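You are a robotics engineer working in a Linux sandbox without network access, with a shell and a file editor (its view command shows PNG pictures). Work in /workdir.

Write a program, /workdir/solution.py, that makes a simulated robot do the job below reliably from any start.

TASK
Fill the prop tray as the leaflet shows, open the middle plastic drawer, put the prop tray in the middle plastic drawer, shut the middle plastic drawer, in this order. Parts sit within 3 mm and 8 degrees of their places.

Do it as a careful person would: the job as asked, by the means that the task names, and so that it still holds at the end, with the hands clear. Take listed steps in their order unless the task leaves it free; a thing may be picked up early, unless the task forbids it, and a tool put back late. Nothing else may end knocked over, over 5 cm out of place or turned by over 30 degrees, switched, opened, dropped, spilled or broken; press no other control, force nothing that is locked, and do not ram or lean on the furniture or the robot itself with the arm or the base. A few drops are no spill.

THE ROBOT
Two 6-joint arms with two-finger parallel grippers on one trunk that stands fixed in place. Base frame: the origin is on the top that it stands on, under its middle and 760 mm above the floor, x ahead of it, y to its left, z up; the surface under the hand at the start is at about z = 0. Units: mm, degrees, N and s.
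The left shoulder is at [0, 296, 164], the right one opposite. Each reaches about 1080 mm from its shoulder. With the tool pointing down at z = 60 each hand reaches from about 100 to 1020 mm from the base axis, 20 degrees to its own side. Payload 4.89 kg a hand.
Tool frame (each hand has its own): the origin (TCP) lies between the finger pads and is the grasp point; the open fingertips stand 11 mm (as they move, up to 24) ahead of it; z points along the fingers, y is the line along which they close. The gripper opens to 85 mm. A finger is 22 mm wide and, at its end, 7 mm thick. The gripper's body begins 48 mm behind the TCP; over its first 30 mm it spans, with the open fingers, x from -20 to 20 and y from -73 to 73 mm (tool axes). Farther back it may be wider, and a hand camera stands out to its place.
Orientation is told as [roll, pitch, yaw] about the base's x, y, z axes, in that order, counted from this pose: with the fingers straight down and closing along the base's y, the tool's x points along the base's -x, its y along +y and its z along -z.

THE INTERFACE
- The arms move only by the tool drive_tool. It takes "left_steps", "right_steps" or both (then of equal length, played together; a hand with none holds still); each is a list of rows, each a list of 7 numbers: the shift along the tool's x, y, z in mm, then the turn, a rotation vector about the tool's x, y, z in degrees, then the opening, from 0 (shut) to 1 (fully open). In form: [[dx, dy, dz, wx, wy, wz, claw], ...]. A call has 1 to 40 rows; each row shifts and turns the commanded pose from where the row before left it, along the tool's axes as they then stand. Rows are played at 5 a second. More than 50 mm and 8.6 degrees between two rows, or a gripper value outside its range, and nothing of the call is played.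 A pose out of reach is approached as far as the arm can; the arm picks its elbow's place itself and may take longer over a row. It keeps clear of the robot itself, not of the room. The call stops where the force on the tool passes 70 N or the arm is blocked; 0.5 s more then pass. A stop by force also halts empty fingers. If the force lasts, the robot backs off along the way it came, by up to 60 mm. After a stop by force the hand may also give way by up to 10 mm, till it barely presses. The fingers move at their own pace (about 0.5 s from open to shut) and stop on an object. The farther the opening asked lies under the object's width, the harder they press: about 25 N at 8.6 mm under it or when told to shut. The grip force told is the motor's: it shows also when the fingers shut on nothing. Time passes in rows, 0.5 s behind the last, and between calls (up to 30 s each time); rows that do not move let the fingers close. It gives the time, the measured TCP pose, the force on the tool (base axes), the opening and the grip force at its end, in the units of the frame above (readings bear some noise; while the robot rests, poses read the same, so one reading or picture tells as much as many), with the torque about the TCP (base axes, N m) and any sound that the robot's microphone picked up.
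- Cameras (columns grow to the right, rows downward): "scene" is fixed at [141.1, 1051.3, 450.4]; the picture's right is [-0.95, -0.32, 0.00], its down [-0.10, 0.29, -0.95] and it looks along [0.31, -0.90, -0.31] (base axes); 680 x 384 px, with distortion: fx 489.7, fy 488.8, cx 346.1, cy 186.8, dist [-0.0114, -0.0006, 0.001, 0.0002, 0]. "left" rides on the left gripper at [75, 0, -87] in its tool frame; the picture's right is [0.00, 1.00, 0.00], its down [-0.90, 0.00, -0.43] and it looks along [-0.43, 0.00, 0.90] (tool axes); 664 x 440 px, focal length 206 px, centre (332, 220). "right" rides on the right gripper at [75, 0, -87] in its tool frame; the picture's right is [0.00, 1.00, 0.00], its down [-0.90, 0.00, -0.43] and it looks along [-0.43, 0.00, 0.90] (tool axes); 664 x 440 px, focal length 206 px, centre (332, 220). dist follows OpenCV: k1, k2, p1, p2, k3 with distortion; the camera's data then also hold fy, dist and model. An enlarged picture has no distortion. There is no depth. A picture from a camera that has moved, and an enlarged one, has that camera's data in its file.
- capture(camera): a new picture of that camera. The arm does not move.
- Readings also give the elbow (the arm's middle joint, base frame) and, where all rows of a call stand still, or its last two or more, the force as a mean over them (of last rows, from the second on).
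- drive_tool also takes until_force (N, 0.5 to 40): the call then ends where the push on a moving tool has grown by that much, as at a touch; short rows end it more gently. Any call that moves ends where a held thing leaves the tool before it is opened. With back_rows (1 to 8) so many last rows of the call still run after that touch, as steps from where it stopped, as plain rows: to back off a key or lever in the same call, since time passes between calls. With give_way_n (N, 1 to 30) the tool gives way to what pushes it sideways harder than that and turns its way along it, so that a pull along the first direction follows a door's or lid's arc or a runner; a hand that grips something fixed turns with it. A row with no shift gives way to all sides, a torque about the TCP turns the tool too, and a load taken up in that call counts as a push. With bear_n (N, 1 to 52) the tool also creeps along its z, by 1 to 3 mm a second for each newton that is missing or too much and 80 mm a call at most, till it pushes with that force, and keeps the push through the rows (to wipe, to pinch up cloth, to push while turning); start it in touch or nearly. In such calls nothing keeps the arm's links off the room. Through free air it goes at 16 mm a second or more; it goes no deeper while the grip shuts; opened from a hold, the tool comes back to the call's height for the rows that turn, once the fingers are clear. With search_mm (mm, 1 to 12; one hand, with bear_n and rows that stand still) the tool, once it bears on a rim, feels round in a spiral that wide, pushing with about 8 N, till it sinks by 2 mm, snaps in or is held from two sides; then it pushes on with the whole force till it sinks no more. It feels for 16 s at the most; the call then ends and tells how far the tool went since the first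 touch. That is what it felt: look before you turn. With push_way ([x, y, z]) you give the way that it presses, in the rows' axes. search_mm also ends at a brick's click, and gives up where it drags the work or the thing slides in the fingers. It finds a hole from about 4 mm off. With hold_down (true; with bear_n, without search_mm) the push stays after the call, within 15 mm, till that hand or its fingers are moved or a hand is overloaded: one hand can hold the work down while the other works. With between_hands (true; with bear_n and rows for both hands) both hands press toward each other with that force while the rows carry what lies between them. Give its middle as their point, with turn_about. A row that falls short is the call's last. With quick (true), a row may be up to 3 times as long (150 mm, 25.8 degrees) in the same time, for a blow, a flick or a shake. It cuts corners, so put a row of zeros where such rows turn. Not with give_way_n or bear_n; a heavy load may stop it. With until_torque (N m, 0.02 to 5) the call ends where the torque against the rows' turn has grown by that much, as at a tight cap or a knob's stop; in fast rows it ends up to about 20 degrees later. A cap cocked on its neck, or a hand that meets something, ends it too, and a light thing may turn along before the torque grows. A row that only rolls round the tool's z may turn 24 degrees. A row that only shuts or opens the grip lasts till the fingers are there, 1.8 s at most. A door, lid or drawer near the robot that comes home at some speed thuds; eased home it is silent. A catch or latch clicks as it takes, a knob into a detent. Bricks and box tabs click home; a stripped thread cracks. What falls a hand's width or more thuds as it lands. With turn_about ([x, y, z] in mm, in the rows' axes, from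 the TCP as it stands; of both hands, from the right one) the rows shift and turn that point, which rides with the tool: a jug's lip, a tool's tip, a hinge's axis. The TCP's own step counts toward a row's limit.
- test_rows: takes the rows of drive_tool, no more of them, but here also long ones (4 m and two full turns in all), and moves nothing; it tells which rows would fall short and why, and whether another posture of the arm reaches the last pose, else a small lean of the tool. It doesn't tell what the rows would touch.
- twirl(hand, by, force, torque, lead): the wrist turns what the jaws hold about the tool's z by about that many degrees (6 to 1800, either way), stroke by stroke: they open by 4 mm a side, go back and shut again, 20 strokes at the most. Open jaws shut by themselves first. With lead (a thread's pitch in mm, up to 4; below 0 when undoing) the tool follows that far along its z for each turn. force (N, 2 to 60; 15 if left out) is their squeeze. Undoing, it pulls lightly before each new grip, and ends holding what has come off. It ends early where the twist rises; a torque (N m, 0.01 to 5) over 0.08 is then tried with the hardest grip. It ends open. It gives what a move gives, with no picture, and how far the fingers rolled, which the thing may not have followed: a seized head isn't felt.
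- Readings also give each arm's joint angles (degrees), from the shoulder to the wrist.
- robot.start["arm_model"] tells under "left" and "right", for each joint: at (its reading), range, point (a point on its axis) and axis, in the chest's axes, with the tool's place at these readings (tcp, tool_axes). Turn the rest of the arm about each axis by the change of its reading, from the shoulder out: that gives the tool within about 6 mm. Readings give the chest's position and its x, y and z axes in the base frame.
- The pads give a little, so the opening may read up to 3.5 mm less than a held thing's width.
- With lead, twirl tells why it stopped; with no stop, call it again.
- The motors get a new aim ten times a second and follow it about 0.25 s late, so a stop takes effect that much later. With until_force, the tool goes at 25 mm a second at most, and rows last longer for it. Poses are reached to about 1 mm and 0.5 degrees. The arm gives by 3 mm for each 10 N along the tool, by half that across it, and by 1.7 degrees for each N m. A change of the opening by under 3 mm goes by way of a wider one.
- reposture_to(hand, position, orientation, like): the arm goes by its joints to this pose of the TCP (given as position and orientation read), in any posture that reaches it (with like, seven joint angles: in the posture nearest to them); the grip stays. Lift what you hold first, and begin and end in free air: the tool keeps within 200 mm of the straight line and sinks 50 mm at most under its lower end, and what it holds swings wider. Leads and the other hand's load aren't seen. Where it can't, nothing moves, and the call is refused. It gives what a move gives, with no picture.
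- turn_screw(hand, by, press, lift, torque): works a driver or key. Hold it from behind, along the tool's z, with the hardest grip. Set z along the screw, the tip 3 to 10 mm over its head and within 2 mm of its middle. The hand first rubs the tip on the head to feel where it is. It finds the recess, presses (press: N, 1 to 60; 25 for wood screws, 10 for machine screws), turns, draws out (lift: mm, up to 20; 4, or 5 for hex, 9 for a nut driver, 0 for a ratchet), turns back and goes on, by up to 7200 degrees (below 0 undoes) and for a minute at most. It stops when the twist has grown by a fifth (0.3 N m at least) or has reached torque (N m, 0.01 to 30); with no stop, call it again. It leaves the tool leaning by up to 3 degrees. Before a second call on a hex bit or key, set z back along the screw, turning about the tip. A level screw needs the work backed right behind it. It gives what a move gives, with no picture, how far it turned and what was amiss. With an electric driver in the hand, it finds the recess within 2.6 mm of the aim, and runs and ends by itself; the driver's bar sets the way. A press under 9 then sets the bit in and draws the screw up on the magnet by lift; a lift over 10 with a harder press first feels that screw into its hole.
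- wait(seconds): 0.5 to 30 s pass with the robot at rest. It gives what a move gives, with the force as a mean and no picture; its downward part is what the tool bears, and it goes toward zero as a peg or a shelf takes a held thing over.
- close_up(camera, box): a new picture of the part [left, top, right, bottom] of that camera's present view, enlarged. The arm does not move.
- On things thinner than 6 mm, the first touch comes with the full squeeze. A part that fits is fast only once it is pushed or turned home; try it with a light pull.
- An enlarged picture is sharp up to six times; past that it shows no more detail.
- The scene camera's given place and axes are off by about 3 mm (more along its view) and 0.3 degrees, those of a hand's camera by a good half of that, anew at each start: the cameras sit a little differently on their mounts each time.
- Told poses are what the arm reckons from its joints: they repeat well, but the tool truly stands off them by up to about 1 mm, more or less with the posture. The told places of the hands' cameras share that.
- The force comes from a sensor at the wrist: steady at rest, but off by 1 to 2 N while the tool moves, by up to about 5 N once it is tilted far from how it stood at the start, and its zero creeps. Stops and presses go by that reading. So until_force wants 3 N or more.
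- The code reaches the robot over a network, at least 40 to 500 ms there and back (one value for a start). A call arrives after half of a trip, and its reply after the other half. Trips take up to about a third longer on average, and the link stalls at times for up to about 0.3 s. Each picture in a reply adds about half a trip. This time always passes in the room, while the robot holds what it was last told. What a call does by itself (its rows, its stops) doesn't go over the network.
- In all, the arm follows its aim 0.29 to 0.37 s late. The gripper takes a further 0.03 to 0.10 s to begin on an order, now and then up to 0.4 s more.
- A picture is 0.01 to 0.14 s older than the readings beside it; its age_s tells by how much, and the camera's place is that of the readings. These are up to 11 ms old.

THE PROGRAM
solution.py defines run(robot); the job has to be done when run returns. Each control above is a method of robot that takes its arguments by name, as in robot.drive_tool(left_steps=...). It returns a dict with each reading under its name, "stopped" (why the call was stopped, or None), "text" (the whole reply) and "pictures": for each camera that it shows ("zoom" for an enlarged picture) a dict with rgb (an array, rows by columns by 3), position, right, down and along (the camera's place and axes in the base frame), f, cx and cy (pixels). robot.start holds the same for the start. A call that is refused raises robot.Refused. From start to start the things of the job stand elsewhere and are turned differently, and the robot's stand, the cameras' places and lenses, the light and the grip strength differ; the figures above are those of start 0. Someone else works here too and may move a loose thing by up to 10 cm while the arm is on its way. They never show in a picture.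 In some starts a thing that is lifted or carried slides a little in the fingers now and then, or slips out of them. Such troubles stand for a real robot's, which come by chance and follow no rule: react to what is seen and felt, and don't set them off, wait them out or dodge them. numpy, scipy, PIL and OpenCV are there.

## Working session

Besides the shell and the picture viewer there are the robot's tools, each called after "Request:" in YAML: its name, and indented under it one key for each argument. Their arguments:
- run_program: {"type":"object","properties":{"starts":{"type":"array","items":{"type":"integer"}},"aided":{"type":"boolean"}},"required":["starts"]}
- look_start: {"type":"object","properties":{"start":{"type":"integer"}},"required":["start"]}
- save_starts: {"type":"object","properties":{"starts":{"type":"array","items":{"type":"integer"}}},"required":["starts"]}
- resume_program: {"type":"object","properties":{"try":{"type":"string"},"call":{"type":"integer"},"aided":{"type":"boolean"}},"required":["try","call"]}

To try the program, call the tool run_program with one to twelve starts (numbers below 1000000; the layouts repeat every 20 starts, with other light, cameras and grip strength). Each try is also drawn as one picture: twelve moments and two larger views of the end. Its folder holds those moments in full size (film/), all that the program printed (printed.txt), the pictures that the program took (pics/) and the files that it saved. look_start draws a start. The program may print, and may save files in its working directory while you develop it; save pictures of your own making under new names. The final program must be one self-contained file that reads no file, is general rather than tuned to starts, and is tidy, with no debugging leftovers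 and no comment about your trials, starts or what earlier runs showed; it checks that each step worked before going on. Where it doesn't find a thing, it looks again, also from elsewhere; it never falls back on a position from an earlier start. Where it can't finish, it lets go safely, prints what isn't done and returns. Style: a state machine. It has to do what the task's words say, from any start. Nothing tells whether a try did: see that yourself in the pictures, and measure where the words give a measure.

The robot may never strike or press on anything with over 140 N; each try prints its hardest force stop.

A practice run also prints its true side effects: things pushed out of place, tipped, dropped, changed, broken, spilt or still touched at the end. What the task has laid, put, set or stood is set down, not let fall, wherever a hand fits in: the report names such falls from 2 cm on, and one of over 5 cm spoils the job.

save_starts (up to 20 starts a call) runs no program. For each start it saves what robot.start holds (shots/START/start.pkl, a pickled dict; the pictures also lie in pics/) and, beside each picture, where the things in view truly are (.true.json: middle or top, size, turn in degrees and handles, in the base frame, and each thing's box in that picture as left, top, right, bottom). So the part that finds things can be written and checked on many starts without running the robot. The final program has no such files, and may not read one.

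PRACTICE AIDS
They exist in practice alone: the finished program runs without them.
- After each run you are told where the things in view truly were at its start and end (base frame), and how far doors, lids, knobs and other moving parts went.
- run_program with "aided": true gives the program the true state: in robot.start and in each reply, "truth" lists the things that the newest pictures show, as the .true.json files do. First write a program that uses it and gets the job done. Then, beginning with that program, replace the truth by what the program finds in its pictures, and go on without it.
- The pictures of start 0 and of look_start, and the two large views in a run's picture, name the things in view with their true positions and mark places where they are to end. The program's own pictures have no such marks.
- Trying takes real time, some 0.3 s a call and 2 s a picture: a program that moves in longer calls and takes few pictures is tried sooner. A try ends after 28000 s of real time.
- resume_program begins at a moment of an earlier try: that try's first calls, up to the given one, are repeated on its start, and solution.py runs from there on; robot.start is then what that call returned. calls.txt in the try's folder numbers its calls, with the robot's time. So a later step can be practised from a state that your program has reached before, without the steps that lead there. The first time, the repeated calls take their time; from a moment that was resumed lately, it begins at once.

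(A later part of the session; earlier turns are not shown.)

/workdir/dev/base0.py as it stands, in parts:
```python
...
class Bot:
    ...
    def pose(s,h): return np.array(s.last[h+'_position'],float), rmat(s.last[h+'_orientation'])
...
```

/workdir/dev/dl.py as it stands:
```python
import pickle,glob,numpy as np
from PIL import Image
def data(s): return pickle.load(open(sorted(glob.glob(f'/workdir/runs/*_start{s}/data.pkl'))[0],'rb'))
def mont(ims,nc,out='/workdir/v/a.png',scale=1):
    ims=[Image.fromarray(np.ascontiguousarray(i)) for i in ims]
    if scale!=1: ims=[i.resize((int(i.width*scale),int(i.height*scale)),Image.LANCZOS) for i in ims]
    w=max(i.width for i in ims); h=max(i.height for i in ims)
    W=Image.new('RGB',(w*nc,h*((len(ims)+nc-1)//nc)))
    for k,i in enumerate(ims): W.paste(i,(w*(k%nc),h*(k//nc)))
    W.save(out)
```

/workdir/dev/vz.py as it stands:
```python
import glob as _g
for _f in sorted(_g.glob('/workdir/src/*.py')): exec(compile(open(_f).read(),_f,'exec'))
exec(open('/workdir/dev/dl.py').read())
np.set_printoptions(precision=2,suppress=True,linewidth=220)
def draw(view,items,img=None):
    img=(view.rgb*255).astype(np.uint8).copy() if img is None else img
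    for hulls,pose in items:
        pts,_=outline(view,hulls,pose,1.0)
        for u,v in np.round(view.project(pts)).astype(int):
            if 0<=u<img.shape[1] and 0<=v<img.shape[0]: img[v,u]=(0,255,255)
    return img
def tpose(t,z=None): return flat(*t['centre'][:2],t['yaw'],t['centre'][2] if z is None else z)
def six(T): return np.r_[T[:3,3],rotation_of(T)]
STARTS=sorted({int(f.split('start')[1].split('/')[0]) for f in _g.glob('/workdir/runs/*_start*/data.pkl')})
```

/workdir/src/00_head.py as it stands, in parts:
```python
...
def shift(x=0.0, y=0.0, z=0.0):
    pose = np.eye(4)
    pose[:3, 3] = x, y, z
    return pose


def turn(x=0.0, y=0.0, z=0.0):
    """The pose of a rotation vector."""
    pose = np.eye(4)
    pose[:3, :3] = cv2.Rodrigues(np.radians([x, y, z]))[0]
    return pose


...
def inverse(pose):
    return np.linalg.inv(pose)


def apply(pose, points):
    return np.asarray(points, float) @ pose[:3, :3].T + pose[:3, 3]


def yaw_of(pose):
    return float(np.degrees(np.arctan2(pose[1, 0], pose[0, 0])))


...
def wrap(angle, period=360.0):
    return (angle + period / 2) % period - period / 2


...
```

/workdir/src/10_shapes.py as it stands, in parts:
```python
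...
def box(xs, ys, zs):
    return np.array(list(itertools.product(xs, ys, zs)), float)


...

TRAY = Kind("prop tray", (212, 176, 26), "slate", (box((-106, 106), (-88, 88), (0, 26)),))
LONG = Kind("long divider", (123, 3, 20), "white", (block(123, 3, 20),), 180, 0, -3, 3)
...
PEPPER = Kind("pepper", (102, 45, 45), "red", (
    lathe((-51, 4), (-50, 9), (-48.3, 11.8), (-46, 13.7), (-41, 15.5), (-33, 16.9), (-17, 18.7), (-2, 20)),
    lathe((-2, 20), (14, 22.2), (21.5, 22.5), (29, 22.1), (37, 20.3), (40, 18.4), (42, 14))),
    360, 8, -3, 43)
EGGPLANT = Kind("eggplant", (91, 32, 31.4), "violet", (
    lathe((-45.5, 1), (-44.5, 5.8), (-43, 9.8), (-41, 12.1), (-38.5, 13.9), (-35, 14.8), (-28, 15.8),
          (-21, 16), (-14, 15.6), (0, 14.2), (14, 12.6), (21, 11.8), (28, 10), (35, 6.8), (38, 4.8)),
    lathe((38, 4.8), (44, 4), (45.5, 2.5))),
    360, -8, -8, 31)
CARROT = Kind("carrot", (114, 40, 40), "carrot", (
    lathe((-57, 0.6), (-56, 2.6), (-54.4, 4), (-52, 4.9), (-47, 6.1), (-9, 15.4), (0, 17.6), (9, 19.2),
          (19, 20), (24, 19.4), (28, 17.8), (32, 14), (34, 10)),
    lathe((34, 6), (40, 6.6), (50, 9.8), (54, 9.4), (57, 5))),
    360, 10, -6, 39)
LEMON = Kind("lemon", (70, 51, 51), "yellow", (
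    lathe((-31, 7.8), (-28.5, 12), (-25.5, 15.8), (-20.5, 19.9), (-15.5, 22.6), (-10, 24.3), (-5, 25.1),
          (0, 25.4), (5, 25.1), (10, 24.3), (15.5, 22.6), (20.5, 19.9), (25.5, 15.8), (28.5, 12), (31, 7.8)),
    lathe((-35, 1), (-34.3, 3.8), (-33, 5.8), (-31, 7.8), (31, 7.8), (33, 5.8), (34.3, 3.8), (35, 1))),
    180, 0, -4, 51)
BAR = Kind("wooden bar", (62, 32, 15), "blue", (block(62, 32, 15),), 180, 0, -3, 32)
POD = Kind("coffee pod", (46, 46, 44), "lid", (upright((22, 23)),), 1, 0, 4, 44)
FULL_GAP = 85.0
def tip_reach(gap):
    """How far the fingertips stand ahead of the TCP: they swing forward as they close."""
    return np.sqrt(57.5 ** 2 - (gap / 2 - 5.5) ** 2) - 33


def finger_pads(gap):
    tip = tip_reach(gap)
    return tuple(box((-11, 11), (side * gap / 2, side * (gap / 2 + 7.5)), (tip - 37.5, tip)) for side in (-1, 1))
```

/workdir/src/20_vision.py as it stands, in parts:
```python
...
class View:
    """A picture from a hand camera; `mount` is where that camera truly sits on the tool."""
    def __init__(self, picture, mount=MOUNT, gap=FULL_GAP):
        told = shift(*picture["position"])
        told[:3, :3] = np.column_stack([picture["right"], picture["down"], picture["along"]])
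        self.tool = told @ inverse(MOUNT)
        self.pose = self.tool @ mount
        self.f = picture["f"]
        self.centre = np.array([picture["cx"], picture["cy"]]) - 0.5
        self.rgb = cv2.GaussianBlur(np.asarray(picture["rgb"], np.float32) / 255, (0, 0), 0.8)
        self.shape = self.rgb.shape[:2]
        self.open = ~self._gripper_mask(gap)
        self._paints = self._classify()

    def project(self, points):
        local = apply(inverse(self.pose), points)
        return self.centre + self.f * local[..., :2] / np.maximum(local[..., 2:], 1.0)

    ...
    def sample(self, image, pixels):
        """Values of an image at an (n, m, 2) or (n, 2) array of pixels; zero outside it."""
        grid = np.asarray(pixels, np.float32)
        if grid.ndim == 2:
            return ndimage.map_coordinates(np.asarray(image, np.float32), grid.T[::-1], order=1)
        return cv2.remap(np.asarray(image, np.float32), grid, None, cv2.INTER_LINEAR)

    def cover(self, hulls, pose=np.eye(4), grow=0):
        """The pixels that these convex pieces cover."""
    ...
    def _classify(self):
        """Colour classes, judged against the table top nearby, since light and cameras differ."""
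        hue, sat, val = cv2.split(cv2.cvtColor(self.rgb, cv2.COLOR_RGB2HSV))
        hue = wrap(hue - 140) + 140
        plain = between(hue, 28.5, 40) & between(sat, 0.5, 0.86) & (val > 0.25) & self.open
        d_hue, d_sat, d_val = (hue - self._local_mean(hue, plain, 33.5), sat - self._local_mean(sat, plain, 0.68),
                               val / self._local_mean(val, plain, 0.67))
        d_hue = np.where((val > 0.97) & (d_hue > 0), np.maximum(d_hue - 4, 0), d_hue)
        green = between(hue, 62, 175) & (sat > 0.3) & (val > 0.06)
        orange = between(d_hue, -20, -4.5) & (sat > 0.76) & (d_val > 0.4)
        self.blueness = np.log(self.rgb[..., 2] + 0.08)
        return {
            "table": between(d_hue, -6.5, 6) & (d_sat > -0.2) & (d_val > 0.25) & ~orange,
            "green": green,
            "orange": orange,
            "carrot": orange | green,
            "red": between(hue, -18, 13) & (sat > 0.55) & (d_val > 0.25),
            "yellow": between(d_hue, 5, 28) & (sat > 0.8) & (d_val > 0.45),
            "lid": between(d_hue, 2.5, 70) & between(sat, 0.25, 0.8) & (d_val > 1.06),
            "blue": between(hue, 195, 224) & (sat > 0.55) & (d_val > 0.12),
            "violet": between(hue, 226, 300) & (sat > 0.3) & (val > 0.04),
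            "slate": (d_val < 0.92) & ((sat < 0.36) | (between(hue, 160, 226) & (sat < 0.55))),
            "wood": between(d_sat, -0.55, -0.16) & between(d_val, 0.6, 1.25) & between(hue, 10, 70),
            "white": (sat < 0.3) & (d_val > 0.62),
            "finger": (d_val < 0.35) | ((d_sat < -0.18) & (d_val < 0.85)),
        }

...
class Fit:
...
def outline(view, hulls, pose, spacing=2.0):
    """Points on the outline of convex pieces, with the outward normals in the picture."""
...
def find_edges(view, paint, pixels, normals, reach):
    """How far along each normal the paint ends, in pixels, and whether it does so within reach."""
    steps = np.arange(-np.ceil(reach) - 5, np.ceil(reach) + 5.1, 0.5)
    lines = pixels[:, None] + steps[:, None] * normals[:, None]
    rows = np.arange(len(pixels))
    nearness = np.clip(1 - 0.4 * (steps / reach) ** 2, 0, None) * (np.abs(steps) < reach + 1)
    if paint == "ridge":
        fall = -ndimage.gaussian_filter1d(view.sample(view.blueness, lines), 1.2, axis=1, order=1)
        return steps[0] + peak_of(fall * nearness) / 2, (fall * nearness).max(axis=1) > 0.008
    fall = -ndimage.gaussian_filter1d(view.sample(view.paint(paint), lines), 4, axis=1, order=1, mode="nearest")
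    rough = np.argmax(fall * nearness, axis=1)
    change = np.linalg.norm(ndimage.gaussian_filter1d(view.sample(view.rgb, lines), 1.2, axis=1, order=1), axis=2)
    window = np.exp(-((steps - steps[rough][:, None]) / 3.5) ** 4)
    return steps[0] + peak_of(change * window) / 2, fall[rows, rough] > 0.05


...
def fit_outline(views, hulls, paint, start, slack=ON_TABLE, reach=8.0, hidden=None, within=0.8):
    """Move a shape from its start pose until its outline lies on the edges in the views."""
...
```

View /workdir/v/a.png

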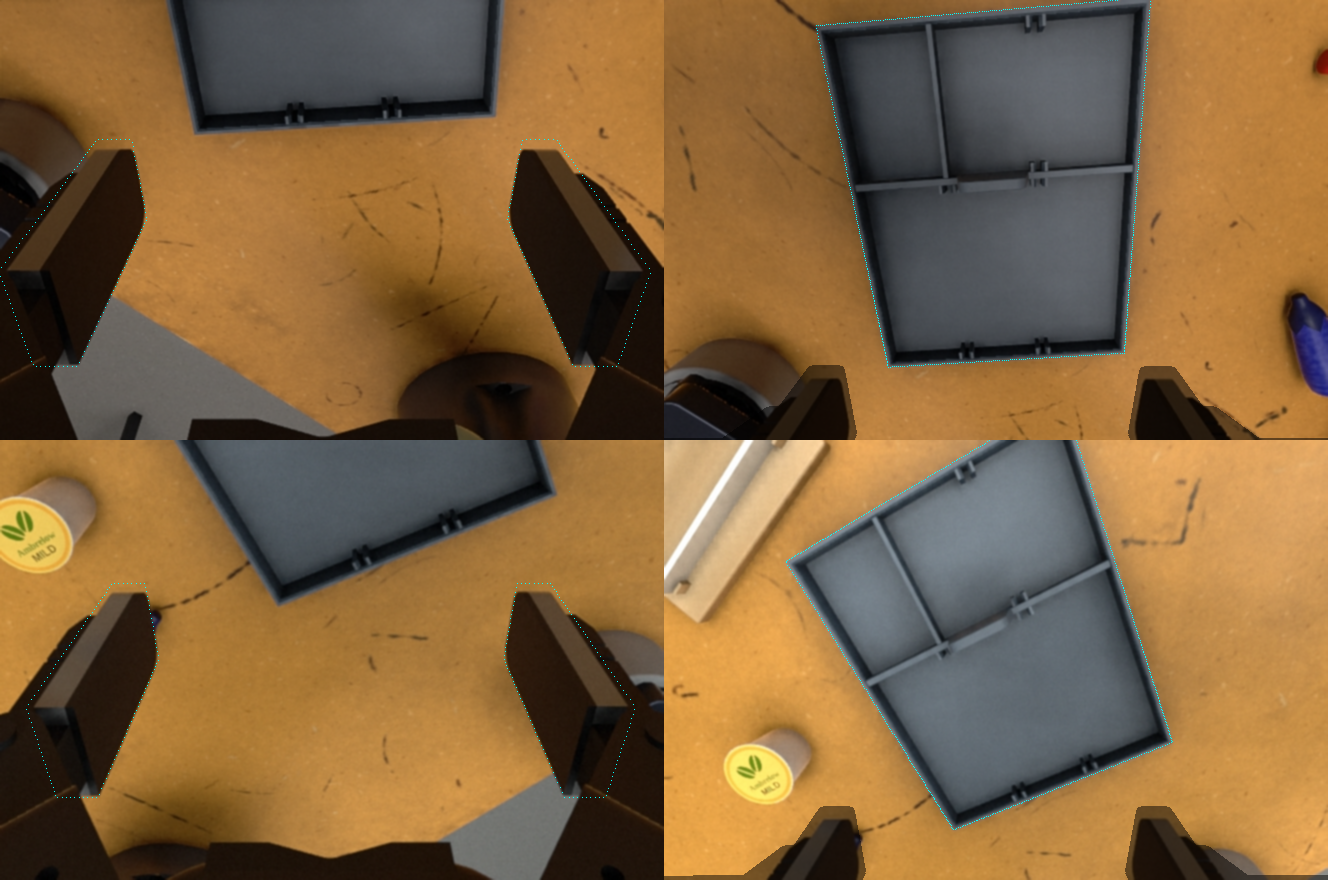

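```bash
cd /workdir; sed -i 's/TRAY = Kind("prop tray", (212, 176, 26), "slate", (box((-106, 106), (-88, 88), (0, 26)),))/TRAY = Kind("prop tray", (212, 176, 22), "slate", (box((-106, 106), (-88, 88), (0, 22)),))/' src/10_shapes.py; cat > dev/t8.py <<'E'
exec(open('dev/vz.py').read())
from scipy.optimize import least_squares
def pads(r,t,w=11,tip=11,half=42.5):
    a=np.radians(np.linspace(0,90,5)); prof=[(s*(w-r+r*np.cos(b)),tip-r+r*np.sin(b)) for s in(-1,1) for b in a]+[(-w,tip-37.5),(w,tip-37.5)]
    return tuple(np.array([(x,s*y,z) for x,z in prof for y in(half,half+t)]) for s in(-1,1))
V=[]
for s in STARTS:
    D,T=data(s); t=[x for x in T if x['name']=='prop tray'][0]
    for h in HANDS:
        v=View(D[h+'_fing1']); v.open[:]=True; v.open[int(v.project(apply(v.tool,(0,0,-18)))[1]):]=False
        for sd in(-1,1): v.open&=~v.cover([box((-8,16),(sd*49,sd*70),(-2,-30))],v.tool)
        V.append((s,h,v,[D[f'{h}_tray{k}'] for k in range(3)],t))
P=pads(3,6.5); obs=[]; x0=[3,6.5,11]
for s,h,v,_,_ in V:
    f=fit_outline([v],P,'finger',v.tool,(3,3,3,0,0,.3),5,within=.3)
    pts,n=outline(v,P,f.pose,1); px=v.project(pts); k=v.sample(v.open,px)>.99; o,ok=find_edges(v,'finger',px[k],n[k],4)
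    obs.append((px[k]+o[:,None]*n[k])[ok]); x0+=list(six(inverse(v.tool)@f.pose)[[0,1,2,5]])
def res(x):
    P=pads(*x[:3]); out=[]
    for i,(s,h,v,_,_) in enumerate(V):
        a=x[3+4*i:7+4*i]; T=v.tool@shift(*a[:3])@turn(z=a[3]); d=[]
        for hull in P:
            px=v.project(apply(T,hull)); px=px[cv2.convexHull(px.astype(np.float32),returnPoints=False).ravel()]
            sd=np.roll(px,-1,0)-px; nn=sd[:,::-1]*(1,-1)/np.linalg.norm(sd,axis=1)[:,None]; d.append((obs[i]@nn.T-(nn*px).sum(1)).max(1))
        out.append(np.min(d,0))
    return np.hstack(out)
r=least_squares(res,x0,loss='cauchy',f_scale=.4,max_nfev=15); print(r.x[:3],np.median(abs(r.fun)))
P=pads(*r.x[:3]); A=[]
for s,h,v,ps,t in V:
    f=fit_outline([v],P,'finger',v.tool,(3,3,3,0,0,.3),5,within=.3); mount=inverse(f.pose)@v.pose; o=[]; R=[]
    for p in ps:
        w=View(p,mount); g=fit_outline([w],TRAY.hulls,'slate',tpose(t,0),(30,30,5,0,0,30)); g2=fit_outline([w],TRAY.hulls,'slate',tpose(t,0))
        o.append(np.r_[g2.pose[:2,3]-tpose(t,0)[:2,3],g.pose[2,3],wrap(yaw_of(g.pose)-t['yaw']),g2.support]); R.append(w.tool[:2,:2])
    e=R[0].T@(o[0][:2]-o[2][:2])/2; A.append(np.r_[six(inverse(v.tool)@f.pose)[[0,1,2,5]],e,[a[2] for a in o]])
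    print(s,h,six(inverse(v.tool)@f.pose)[[0,1,2,5]],round(f.support,2),*o,e)
print(np.mean(A,0),np.std(A,0))
E
python3 dev/t8.py
```

```text
[ 4.71  6.46 10.86] 0.07649497213074596
2 left [-0.08 -1.6   0.38  0.  ] 0.46 [ 0.68 -0.82  0.19  0.37  0.87] [ 0.25 -0.8  -0.09  0.35  0.87] [-0.19 -0.52 -0.26  0.34  0.74] [-0.2  -0.41]
2 right [-0.24 -0.28 -1.3  -0.02] 0.48 [-0.08  0.94  0.07  0.56  0.93] [ 0.63  0.33 -0.    0.59  0.97] [ 1.    1.27 -1.95  0.6   0.75] [ 0.27 -0.5 ]
4 left [ 2.17 -1.12 -0.92  0.04] 0.76 [ 0.58  0.65 -0.03 -0.03  0.89] [ 0.74  0.46 -0.16 -0.02  0.91] [ 0.42  0.56 -0.26 -0.01  0.83] [-0.09 -0.03]
4 right [-2.16 -0.85  1.03 -0.02] 0.72 [ 1.62  0.23 -0.52  0.13  0.9 ] [ 1.26  0.48 -0.75  0.12  0.87] [ 0.49  0.48 -0.55  0.12  0.78] [-0.49  0.31]
9 left [ 2.18  0.41 -1.35  0.03] 0.86 [-0.34  0.65  0.16  0.05  0.97] [ 0.17  0.33 -0.51  0.09  0.74] [0.35 0.12 0.08 0.07 0.75] [0.06 0.43]
9 right [-1.55 -0.17  3.51 -0.05] 0.89 [-0.83 -0.75 -1.23  0.1   0.91] [-0.42 -0.38 -0.79  0.18  0.9 ] [-0.82 -0.16 -1.08  0.1   0.81] [-0.2  -0.21]
11 left [ 0.15 -0.22 -2.64  0.02] 0.85 [-0.55  0.98 -0.23 -0.18  0.87] [ 0.03  0.37 -0.45 -0.19  0.85] [-0.63  0.1  -2.69 -0.23  0.73] [-0.34  0.28]
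11 right [-0.75 -0.13  0.88  0.03] 0.75 [-0.55 -0.35 -0.27 -0.23  0.96] [-0.48 -0.71 -0.35 -0.2   0.88] [-0.1  -0.95 -2.9  -0.22  0.65] [0.37 0.06]
12 left [ 0.78 -0.55 -3.9   0.05] 0.8 [ 0.5   0.29  0.09 -0.31  1.  ] [ 0.79  0.04 -0.03 -0.29  0.98] [ 0.45 -0.15 -0.24 -0.3   0.95] [-0.17  0.14]
12 right [ 0.11  1.17 -2.29 -0.03] 0.76 [-0.71 -1.73 -1.07 -0.36  0.85] [-0.67 -1.18 -0.84 -0.42  0.98] [-0.24  0.33 -1.06 -0.44  0.76] [-0.56 -0.9 ]
17 left [-0.39 -0.47  0.5  -0.06] 0.75 [ 0.29  0.78 -0.34  0.15  0.89] [-0.5  -0.01 -1.44  0.09  0.75] [-1.13  0.54 -2.79  0.15  0.59] [-0.59 -0.42]
17 right [-0.1   0.2  -1.05  0.06] 0.83 [ 0.36  1.87 -0.58  0.26  0.89] [ 0.03  1.25 -1.2   0.35  0.76] [ 0.01  0.67 -2.85  0.29  0.66] [0.3  0.55]
[ 0.01 -0.3  -0.6   0.   -0.14 -0.06 -0.31 -0.55 -1.38] [1.23 0.69 1.9  0.04 0.32 0.42 0.45 0.45 1.13]
```

```bash
cd /workdir
cat >> dev/vz.py <<'E'
def drawfit(view,hulls,paint,pose,reach=4,img=None,tol=1.2):
    img=(view.rgb*255).astype(np.uint8).copy() if img is None else img
    pts,n=outline(view,hulls,pose,1.5); px=view.project(pts); k=view.sample(view.open,px)>.99
    if not k.any(): return img
    o,ok=find_edges(view,paint,px[k],n[k],reach)
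    for (u,v),a,b in zip(px[k],o,ok): cv2.circle(img,(int(round(u)),int(round(v))),1,(255,0,255) if not b else (0,255,0) if abs(a)<tol else (255,0,0) if a>0 else (0,128,255),-1)
    return img
E
cat > dev/t9.py <<'E'
exec(open('dev/vz.py').read())
ims=[]
for s,h in((17,'left'),(2,'right')):
    D,T=data(s); t=[x for x in T if x['name']=='prop tray'][0]
    w=View(D[f'{h}_tray2']); g=fit_outline([w],TRAY.hulls,'slate',tpose(t,0),(30,30,5,0,0,30))
    ims+=[drawfit(w,TRAY.hulls,'slate',g.pose)]
mont(ims,2)
E
python3 dev/t9.py
```

```text
(no output)
```

View /workdir/v/a.png

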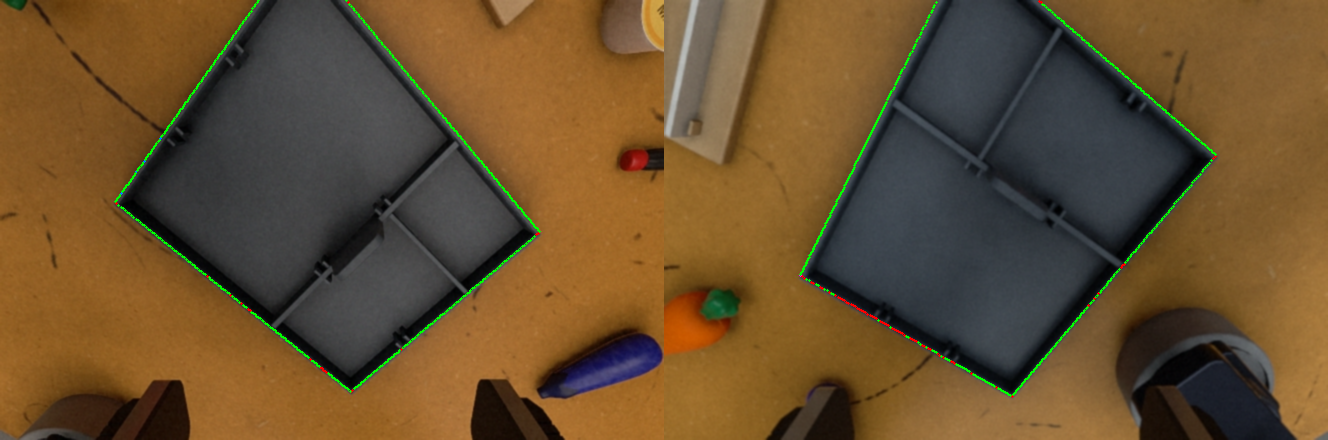

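```bash
cd /workdir; python3 - <<'E'
import re
p='src/20_vision.py'; s=open(p).read()
s=s.replace('''        self.blueness = np.log(self.rgb[..., 2] + 0.08)
''','')
s=s.replace('''        self.shape = self.rgb.shape[:2]
''','''        self.shape = self.rgb.shape[:2]
        self.tint = self.rgb - 0.9 * self.rgb.mean(axis=2, keepdims=True)
        self.blueness = np.log(self.rgb[..., 2] + 0.08)
''')
s=s.replace("view.sample(view.rgb, lines)","view.sample(view.tint, lines)")
s=s.replace('"finger": (d_val < 0.35) | ((d_sat < -0.18) & (d_val < 0.85)),','"finger": sat * d_val < 0.42,')
open(p,'w').write(s)
p='src/10_shapes.py'; s=open(p).read()
s=s[:s.index('def finger_pads')]+'''def finger_pads(gap):
    """The two pads in the tool's frame: plates with rounded tips."""
    tip, corner = tip_reach(gap), 4.7
    edge = [(10.9, tip - 37.5)] + [(10.9 - corner * (1 - np.cos(a)), tip - corner * (1 - np.sin(a)))
                                   for a in np.radians([0, 22.5, 45, 67.5, 90])]
    pad = np.array([(way * x, y, z) for x, z in edge for way in (-1, 1) for y in (gap / 2, gap / 2 + 6.5)])
    return pad, pad * (1, -1, 1)


'''
open(p,'w').write(s)
E
cat >> src/20_vision.py <<'E'
FINGER_BOX = [202, 190, 462, 362]  # the part of a hand camera's view that shows the open fingers


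def fit_mount(picture):
    """Where a camera truly sits on its tool, from a picture of the open fingers."""
    view = View(picture)
    backs = [box((-8, 16), (side * 49, side * 70), (-2, -30)) for side in (-1, 1)]
    view.open = ~view.cover(backs, view.tool)
    view.open[int(view.project(apply(view.tool, (0, 0, -18)))[1]):] = False
    fit = fit_outline([view], finger_pads(FULL_GAP), "finger", view.tool, (3, 3, 3, 0, 0, 0.3), 5, within=0.3)
    return Fit(inverse(fit.pose) @ view.pose, fit.support, fit.seen)


E
cat >> dev/vz.py <<'E'
def mounts(D): return {h:fit_mount(D[h+'_fing1']).pose for h in HANDS}
KINDS={'carrot':CARROT,'eggplant':EGGPLANT,'lemon':LEMON,'pod':POD,'pepper':PEPPER,'bar':BAR}
E
cat > dev/t10.py <<'E'
exec(open('dev/vz.py').read())
import collections,time
R=collections.defaultdict(list); ims=collections.defaultdict(list); Z=[]; prof=collections.defaultdict(list)
for s in STARTS:
    D,T=data(s); M=mounts(D); t=[x for x in T if x['name']=='prop tray'][0]
    for h in HANDS:
        o=[]
        for k in range(3):
            w=View(D[f'{h}_tray{k}'],M[h]); g=fit_outline([w],TRAY.hulls,'slate',tpose(t,0),(30,30,5,0,0,30)); o.append(np.r_[g.pose[:3,3]-tpose(t,0)[:3,3],g.support])
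        Z.append(np.r_[np.ravel(o),fit_mount(D[h+'_fing1']).support,fit_mount(D[h+'_fing0']).support,(fit_mount(D[h+'_fing0']).pose-M[h])[:3,3]])
    for k,p in D.items():
        h,n=k.split('_')
        if n not in KINDS: continue
        K=KINDS[n]; t0=time.time(); v=View(p,M[h]); t1=time.time(); P=tpose(p['truth'],K.size[2]/2)
        f=fit_outline([v],K.hulls,K.paint,P,(30,30,0,0,0,0 if n=='pod' else 30)); t2=time.time()
        R[n].append(np.r_[six(inverse(P)@f.pose)[[0,1,5]],f.support]); c=np.clip(v.project(P[:3,3]).astype(int),(160,160),(504,280))
        ims[n].append((f.support,drawfit(v,K.hulls,K.paint,f.pose,6,tol=2)[c[1]-160:c[1]+160,c[0]-160:c[0]+160]))
        pts,nn=outline(v,K.hulls,f.pose,1); o,ok=find_edges(v,K.paint,v.project(pts),nn,6); L=apply(inverse(f.pose),pts)
        if f.support>.6: prof[n].append(np.c_[L[:,0],o*apply(inverse(v.pose),pts)[:,2]/v.f][ok])
print(t1-t0,t2-t1); print(np.mean(Z,0)); print(np.std(Z,0))
for n in R:
    a=np.array(R[n]); print(n,len(a),np.median(a,0),np.percentile(abs(a[:,:3]),90,axis=0),np.sort(a[:,3])[:4])
    q=np.vstack(prof[n]); L=KINDS[n].size[0]/2; e=np.linspace(-L-.1,L+.1,19)
    print('   ',[(round((a+b)/2),round(float(np.median(q[(q[:,0]>a)&(q[:,0]<=b),1])),1)) for a,b in zip(e,e[1:])])
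mont([sorted(ims[n],key=lambda a:a[0])[i][1] for i in (0,2) for n in ims],6)
E
python3 dev/t10.py
```

```text
0.03559112548828125 0.025799274444580078
[ 0.14  0.2   0.03  1.    0.21  0.11 -0.    1.   -0.12  0.24  0.09  1.    0.83  0.68  0.09 -0.07 -0.08]
[0.69 0.9  0.55 0.   0.61 0.63 0.54 0.   0.5  0.62 0.53 0.   0.2  0.11 0.31 0.2  0.32]
carrot 9 [ 0.8  -1.02  0.13  0.83] [1.64 1.57 1.78] [0.72 0.74 0.75 0.75]
    [(-54, -1.0), (-48, -0.7), (-41, -0.6), (-35, -0.6), (-29, -0.4), (-22, -0.4), (-16, -0.3), (-10, -0.1), (-3, -0.1), (3, -0.1), (10, 0.0), (16, -0.0), (22, -0.3), (29, -0.2), (35, -0.0), (41, 0.4), (48, 0.6), (54, -0.2)]
pod 10 [ 0.32 -0.41  0.    0.77] [1.09 1.2  0.  ] [0.59 0.67 0.7  0.74]
    [(-22, -0.4), (-19, -0.4), (-17, -0.4), (-14, -0.3), (-12, -0.3), (-9, -0.3), (-6, -0.3), (-4, -0.4), (-1, -0.3), (1, -0.4), (4, -0.4), (6, -0.4), (9, -0.5), (12, -0.6), (14, -0.6), (17, -0.5), (19, -0.6), (22, -0.4)]
eggplant 8 [ 0.54 -0.05  1.52  0.16] [0.96 0.9  6.86] [0.14 0.15 0.15 0.15]Traceback (most recent call last):
  File "/workdir/dev/t10.py", line 23, in <module>
    q=np.vstack(prof[n]); L=KINDS[n].size[0]/2; e=np.linspace(-L-.1,L+.1,19)
    return _nx.concatenate(arrs, 0, dtype=dtype, casting=casting)
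           ~~~~~~~~~~~~~~~^^^^^^^^^^^^^^^^^^^^^^^^^^^^^^^^^^^^^^^
ValueError: need at least one array to concatenate
```

View /workdir/v/a.png

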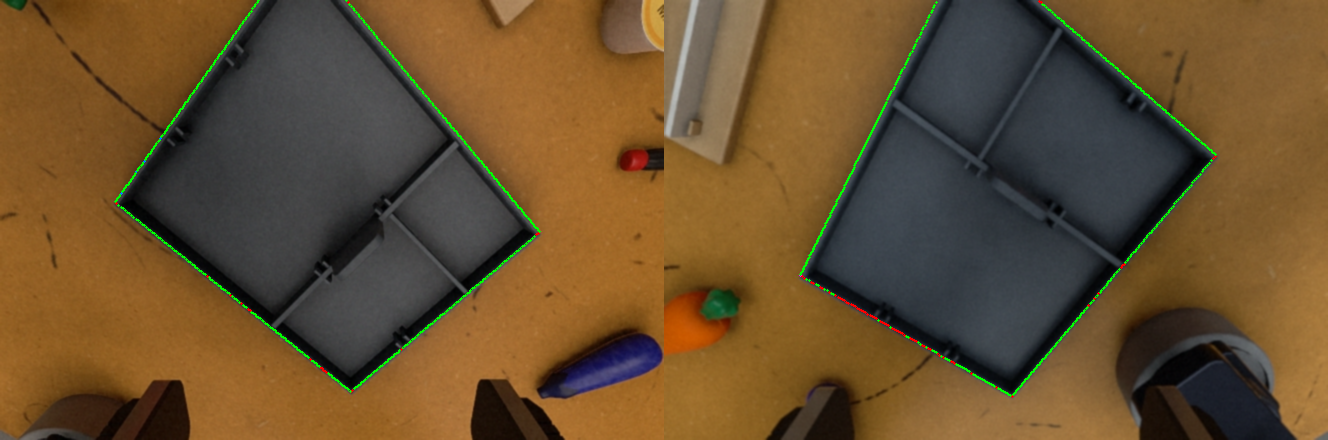

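```bash
cd /workdir && ls -la . src dev runs && cat src/00_head.py src/10_shapes.py
```

```text
.:
total 56
drwxr-xr-x  9 agent agent 4096 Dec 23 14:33 .
drwxr-xr-x 22 root  root  4096 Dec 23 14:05 ..
drwxr-xr-x  2 agent agent 4096 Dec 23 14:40 dev
-rw-r--r--  1 agent agent  298 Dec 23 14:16 mont.py
drwxr-xr-x  2 agent agent 4096 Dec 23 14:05 pics
drwxr-xr-x 11 agent agent 4096 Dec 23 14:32 runs
drwxr-xr-x 22 agent agent 4096 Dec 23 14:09 shots
-rw-r--r--  1 agent agent 5795 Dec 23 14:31 solution.py
drwxr-xr-x  2 agent agent 4096 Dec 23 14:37 src
drwxr-xr-x  3 agent agent 4096 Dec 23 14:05 start0
-rw-r--r--  1 agent agent  462 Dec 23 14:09 summ.py
drwxr-xr-x  2 agent agent 4096 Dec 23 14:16 v

dev:
total 84
drwxr-xr-x 2 agent agent 4096 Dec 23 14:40 .
drwxr-xr-x 9 agent agent 4096 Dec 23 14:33 ..
-rw-r--r-- 1 agent agent 2682 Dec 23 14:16 base0.py
-rw-r--r-- 1 agent agent  565 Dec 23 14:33 dl.py
-rw-r--r-- 1 agent agent  987 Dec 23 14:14 e1.py
-rw-r--r-- 1 agent agent 1405 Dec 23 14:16 e2.py
-rw-r--r-- 1 agent agent 1905 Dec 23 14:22 e3.py
-rw-r--r-- 1 agent agent 3113 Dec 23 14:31 e4.py
-rw-r--r-- 1 agent agent 1920 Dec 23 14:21 kin0.py
-rw-r--r-- 1 agent agent 2342 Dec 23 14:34 leaf.py
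-rw-r--r-- 1 agent agent 1045 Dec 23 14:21 t1.py
-rw-r--r-- 1 agent agent 1832 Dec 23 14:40 t10.py
-rw-r--r-- 1 agent agent 1021 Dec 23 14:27 t2.py
-rw-r--r-- 1 agent agent  966 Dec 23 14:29 t3.py
-rw-r--r-- 1 agent agent  916 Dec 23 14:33 t4.py
-rw-r--r-- 1 agent agent 1834 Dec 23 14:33 t5.py
-rw-r--r-- 1 agent agent  873 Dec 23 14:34 t6.py
-rw-r--r-- 1 agent agent  897 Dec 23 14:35 t7.py
-rw-r--r-- 1 agent agent 2291 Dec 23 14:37 t8.py
-rw-r--r-- 1 agent agent  293 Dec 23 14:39 t9.py
-rw-r--r-- 1 agent agent 1450 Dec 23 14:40 vz.py

runs:
total 44
drwxr-xr-x 11 agent agent 4096 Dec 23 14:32 .
drwxr-xr-x  9 agent agent 4096 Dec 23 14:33 ..
drwxr-xr-x  4 agent agent 4096 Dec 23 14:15 002_start8
drwxr-xr-x  4 agent agent 4096 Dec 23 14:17 003_start8
drwxr-xr-x  4 agent agent 4096 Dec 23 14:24 004_start8
drwxr-xr-x  4 agent agent 4096 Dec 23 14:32 005_start11
drwxr-xr-x  4 agent agent 4096 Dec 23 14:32 005_start12
drwxr-xr-x  4 agent agent 4096 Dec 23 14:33 005_start17
drwxr-xr-x  4 agent agent 4096 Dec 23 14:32 005_start2
drwxr-xr-x  4 agent agent 4096 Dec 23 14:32 005_start4
drwxr-xr-x  4 agent agent 4096 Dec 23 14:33 005_start9

src:
total 28
drwxr-xr-x 2 agent agent  4096 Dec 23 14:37 .
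drwxr-xr-x 9 agent agent  4096 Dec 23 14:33 ..
-rw-r--r-- 1 agent agent  1612 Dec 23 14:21 00_head.py
-rw-r--r-- 1 agent agent  3682 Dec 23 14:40 10_shapes.py
-rw-r--r-- 1 agent agent 11466 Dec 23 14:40 20_vision.py
"""Fill the prop tray as the leaflet shows and put it away in the middle drawer.

Units are mm, degrees, N and s.  A pose is a 4 x 4 matrix in the robot's base frame.
"""
import itertools
from dataclasses import dataclass

import cv2
import numpy as np
from scipy import ndimage
from scipy.spatial.transform import Rotation

HANDS = ("left", "right")
OTHER = {"left": "right", "right": "left"}
UP = np.array([0.0, 0.0, 1.0])


class Trouble(Exception):
    """A step did not work out."""


# ---------------------------------------------------------------- poses

def shift(x=0.0, y=0.0, z=0.0):
    pose = np.eye(4)
    pose[:3, 3] = x, y, z
    return pose


def turn(x=0.0, y=0.0, z=0.0):
    """The pose of a rotation vector."""
    pose = np.eye(4)
    pose[:3, :3] = cv2.Rodrigues(np.radians([x, y, z]))[0]
    return pose


def flat(x, y, yaw, z=0.0):
    return shift(x, y, z) @ turn(z=yaw)


def inverse(pose):
    return np.linalg.inv(pose)


def apply(pose, points):
    return np.asarray(points, float) @ pose[:3, :3].T + pose[:3, 3]


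def yaw_of(pose):
    return float(np.degrees(np.arctan2(pose[1, 0], pose[0, 0])))


def rotation_of(pose):
    return Rotation.from_matrix(pose[:3, :3]).as_rotvec(degrees=True)


def wrap(angle, period=360.0):
    return (angle + period / 2) % period - period / 2


def length(vector):
    return float(np.linalg.norm(vector))


def unit(vector):
    return np.asarray(vector, float) / max(length(vector), 1e-9)


def at_height(pose, z):
    return shift(z=z - pose[2, 3]) @ pose


DOWN = turn(y=180)  # the tool with its fingers straight down, closing along y


# ---------------------------------------------------------------- the things of the job

def box(xs, ys, zs):
    return np.array(list(itertools.product(xs, ys, zs)), float)


def block(long, wide, high):
    return box((-long / 2, long / 2), (-wide / 2, wide / 2), (-high / 2, high / 2))


def lathe(*profile):
    """Points on a body turned about its x axis, from (x, radius) pairs."""
    angles = np.linspace(0, 2 * np.pi, 36, endpoint=False)
    return np.array([(x, r * np.cos(a), r * np.sin(a)) for x, r in profile for a in angles])


def upright(*profile):
    """Points on a body turned about its z axis, from (z, radius) pairs."""
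    return lathe(*profile)[:, [1, 2, 0]]


@dataclass(frozen=True, eq=False)
class Kind:
    """A kind of thing.  Its frame sits in its middle, with x along it and z up."""
    name: str
    size: tuple
    paint: str           # the colour class that shows it (see View.paint)
    hulls: tuple         # convex pieces that make up its outline
    period: float = 360  # it looks the same after a turn by this much about z
    grip_x: float = 0.0  # where along it the fingers take it
    grip_z: float = 0.0  # how high over its middle the fingertips end
    width: float = 0.0   # its width there

    @property
    def points(self):
        return np.vstack(self.hulls)


TRAY = Kind("prop tray", (212, 176, 22), "slate", (box((-106, 106), (-88, 88), (0, 22)),))
LONG = Kind("long divider", (123, 3, 20), "white", (block(123, 3, 20),), 180, 0, -3, 3)
SHORT = Kind("short divider", (77, 3, 20), "white", (block(77, 3, 20),), 180, 0, -3, 3)
PEPPER = Kind("pepper", (102, 45, 45), "red", (
    lathe((-51, 4), (-50, 9), (-48.3, 11.8), (-46, 13.7), (-41, 15.5), (-33, 16.9), (-17, 18.7), (-2, 20)),
    lathe((-2, 20), (14, 22.2), (21.5, 22.5), (29, 22.1), (37, 20.3), (40, 18.4), (42, 14))),
    360, 8, -3, 43)
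EGGPLANT = Kind("eggplant", (91, 32, 31.4), "violet", (
    lathe((-45.5, 1), (-44.5, 5.8), (-43, 9.8), (-41, 12.1), (-38.5, 13.9), (-35, 14.8), (-28, 15.8),
          (-21, 16), (-14, 15.6), (0, 14.2), (14, 12.6), (21, 11.8), (28, 10), (35, 6.8), (38, 4.8)),
    lathe((38, 4.8), (44, 4), (45.5, 2.5))),
    360, -8, -8, 31)
CARROT = Kind("carrot", (114, 40, 40), "carrot", (
    lathe((-57, 0.6), (-56, 2.6), (-54.4, 4), (-52, 4.9), (-47, 6.1), (-9, 15.4), (0, 17.6), (9, 19.2),
          (19, 20), (24, 19.4), (28, 17.8), (32, 14), (34, 10)),
    lathe((34, 6), (40, 6.6), (50, 9.8), (54, 9.4), (57, 5))),
    360, 10, -6, 39)
LEMON = Kind("lemon", (70, 51, 51), "yellow", (
    lathe((-31, 7.8), (-28.5, 12), (-25.5, 15.8), (-20.5, 19.9), (-15.5, 22.6), (-10, 24.3), (-5, 25.1),
          (0, 25.4), (5, 25.1), (10, 24.3), (15.5, 22.6), (20.5, 19.9), (25.5, 15.8), (28.5, 12), (31, 7.8)),
    lathe((-35, 1), (-34.3, 3.8), (-33, 5.8), (-31, 7.8), (31, 7.8), (33, 5.8), (34.3, 3.8), (35, 1))),
    180, 0, -4, 51)
BAR = Kind("wooden bar", (62, 32, 15), "blue", (block(62, 32, 15),), 180, 0, -3, 32)
POD = Kind("coffee pod", (46, 46, 44), "lid", (upright((22, 23)),), 1, 0, 4, 44)

FULL_GAP = 85.0


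def tip_reach(gap):
    """How far the fingertips stand ahead of the TCP: they swing forward as they close."""
    return np.sqrt(57.5 ** 2 - (gap / 2 - 5.5) ** 2) - 33


def finger_pads(gap):
    """The two pads in the tool's frame: plates with rounded tips."""
    tip, corner = tip_reach(gap), 4.7
    edge = [(10.9, tip - 37.5)] + [(10.9 - corner * (1 - np.cos(a)), tip - corner * (1 - np.sin(a)))
                                   for a in np.radians([0, 22.5, 45, 67.5, 90])]
    pad = np.array([(way * x, y, z) for x, z in edge for way in (-1, 1) for y in (gap / 2, gap / 2 + 6.5)])
    return pad, pad * (1, -1, 1)
```

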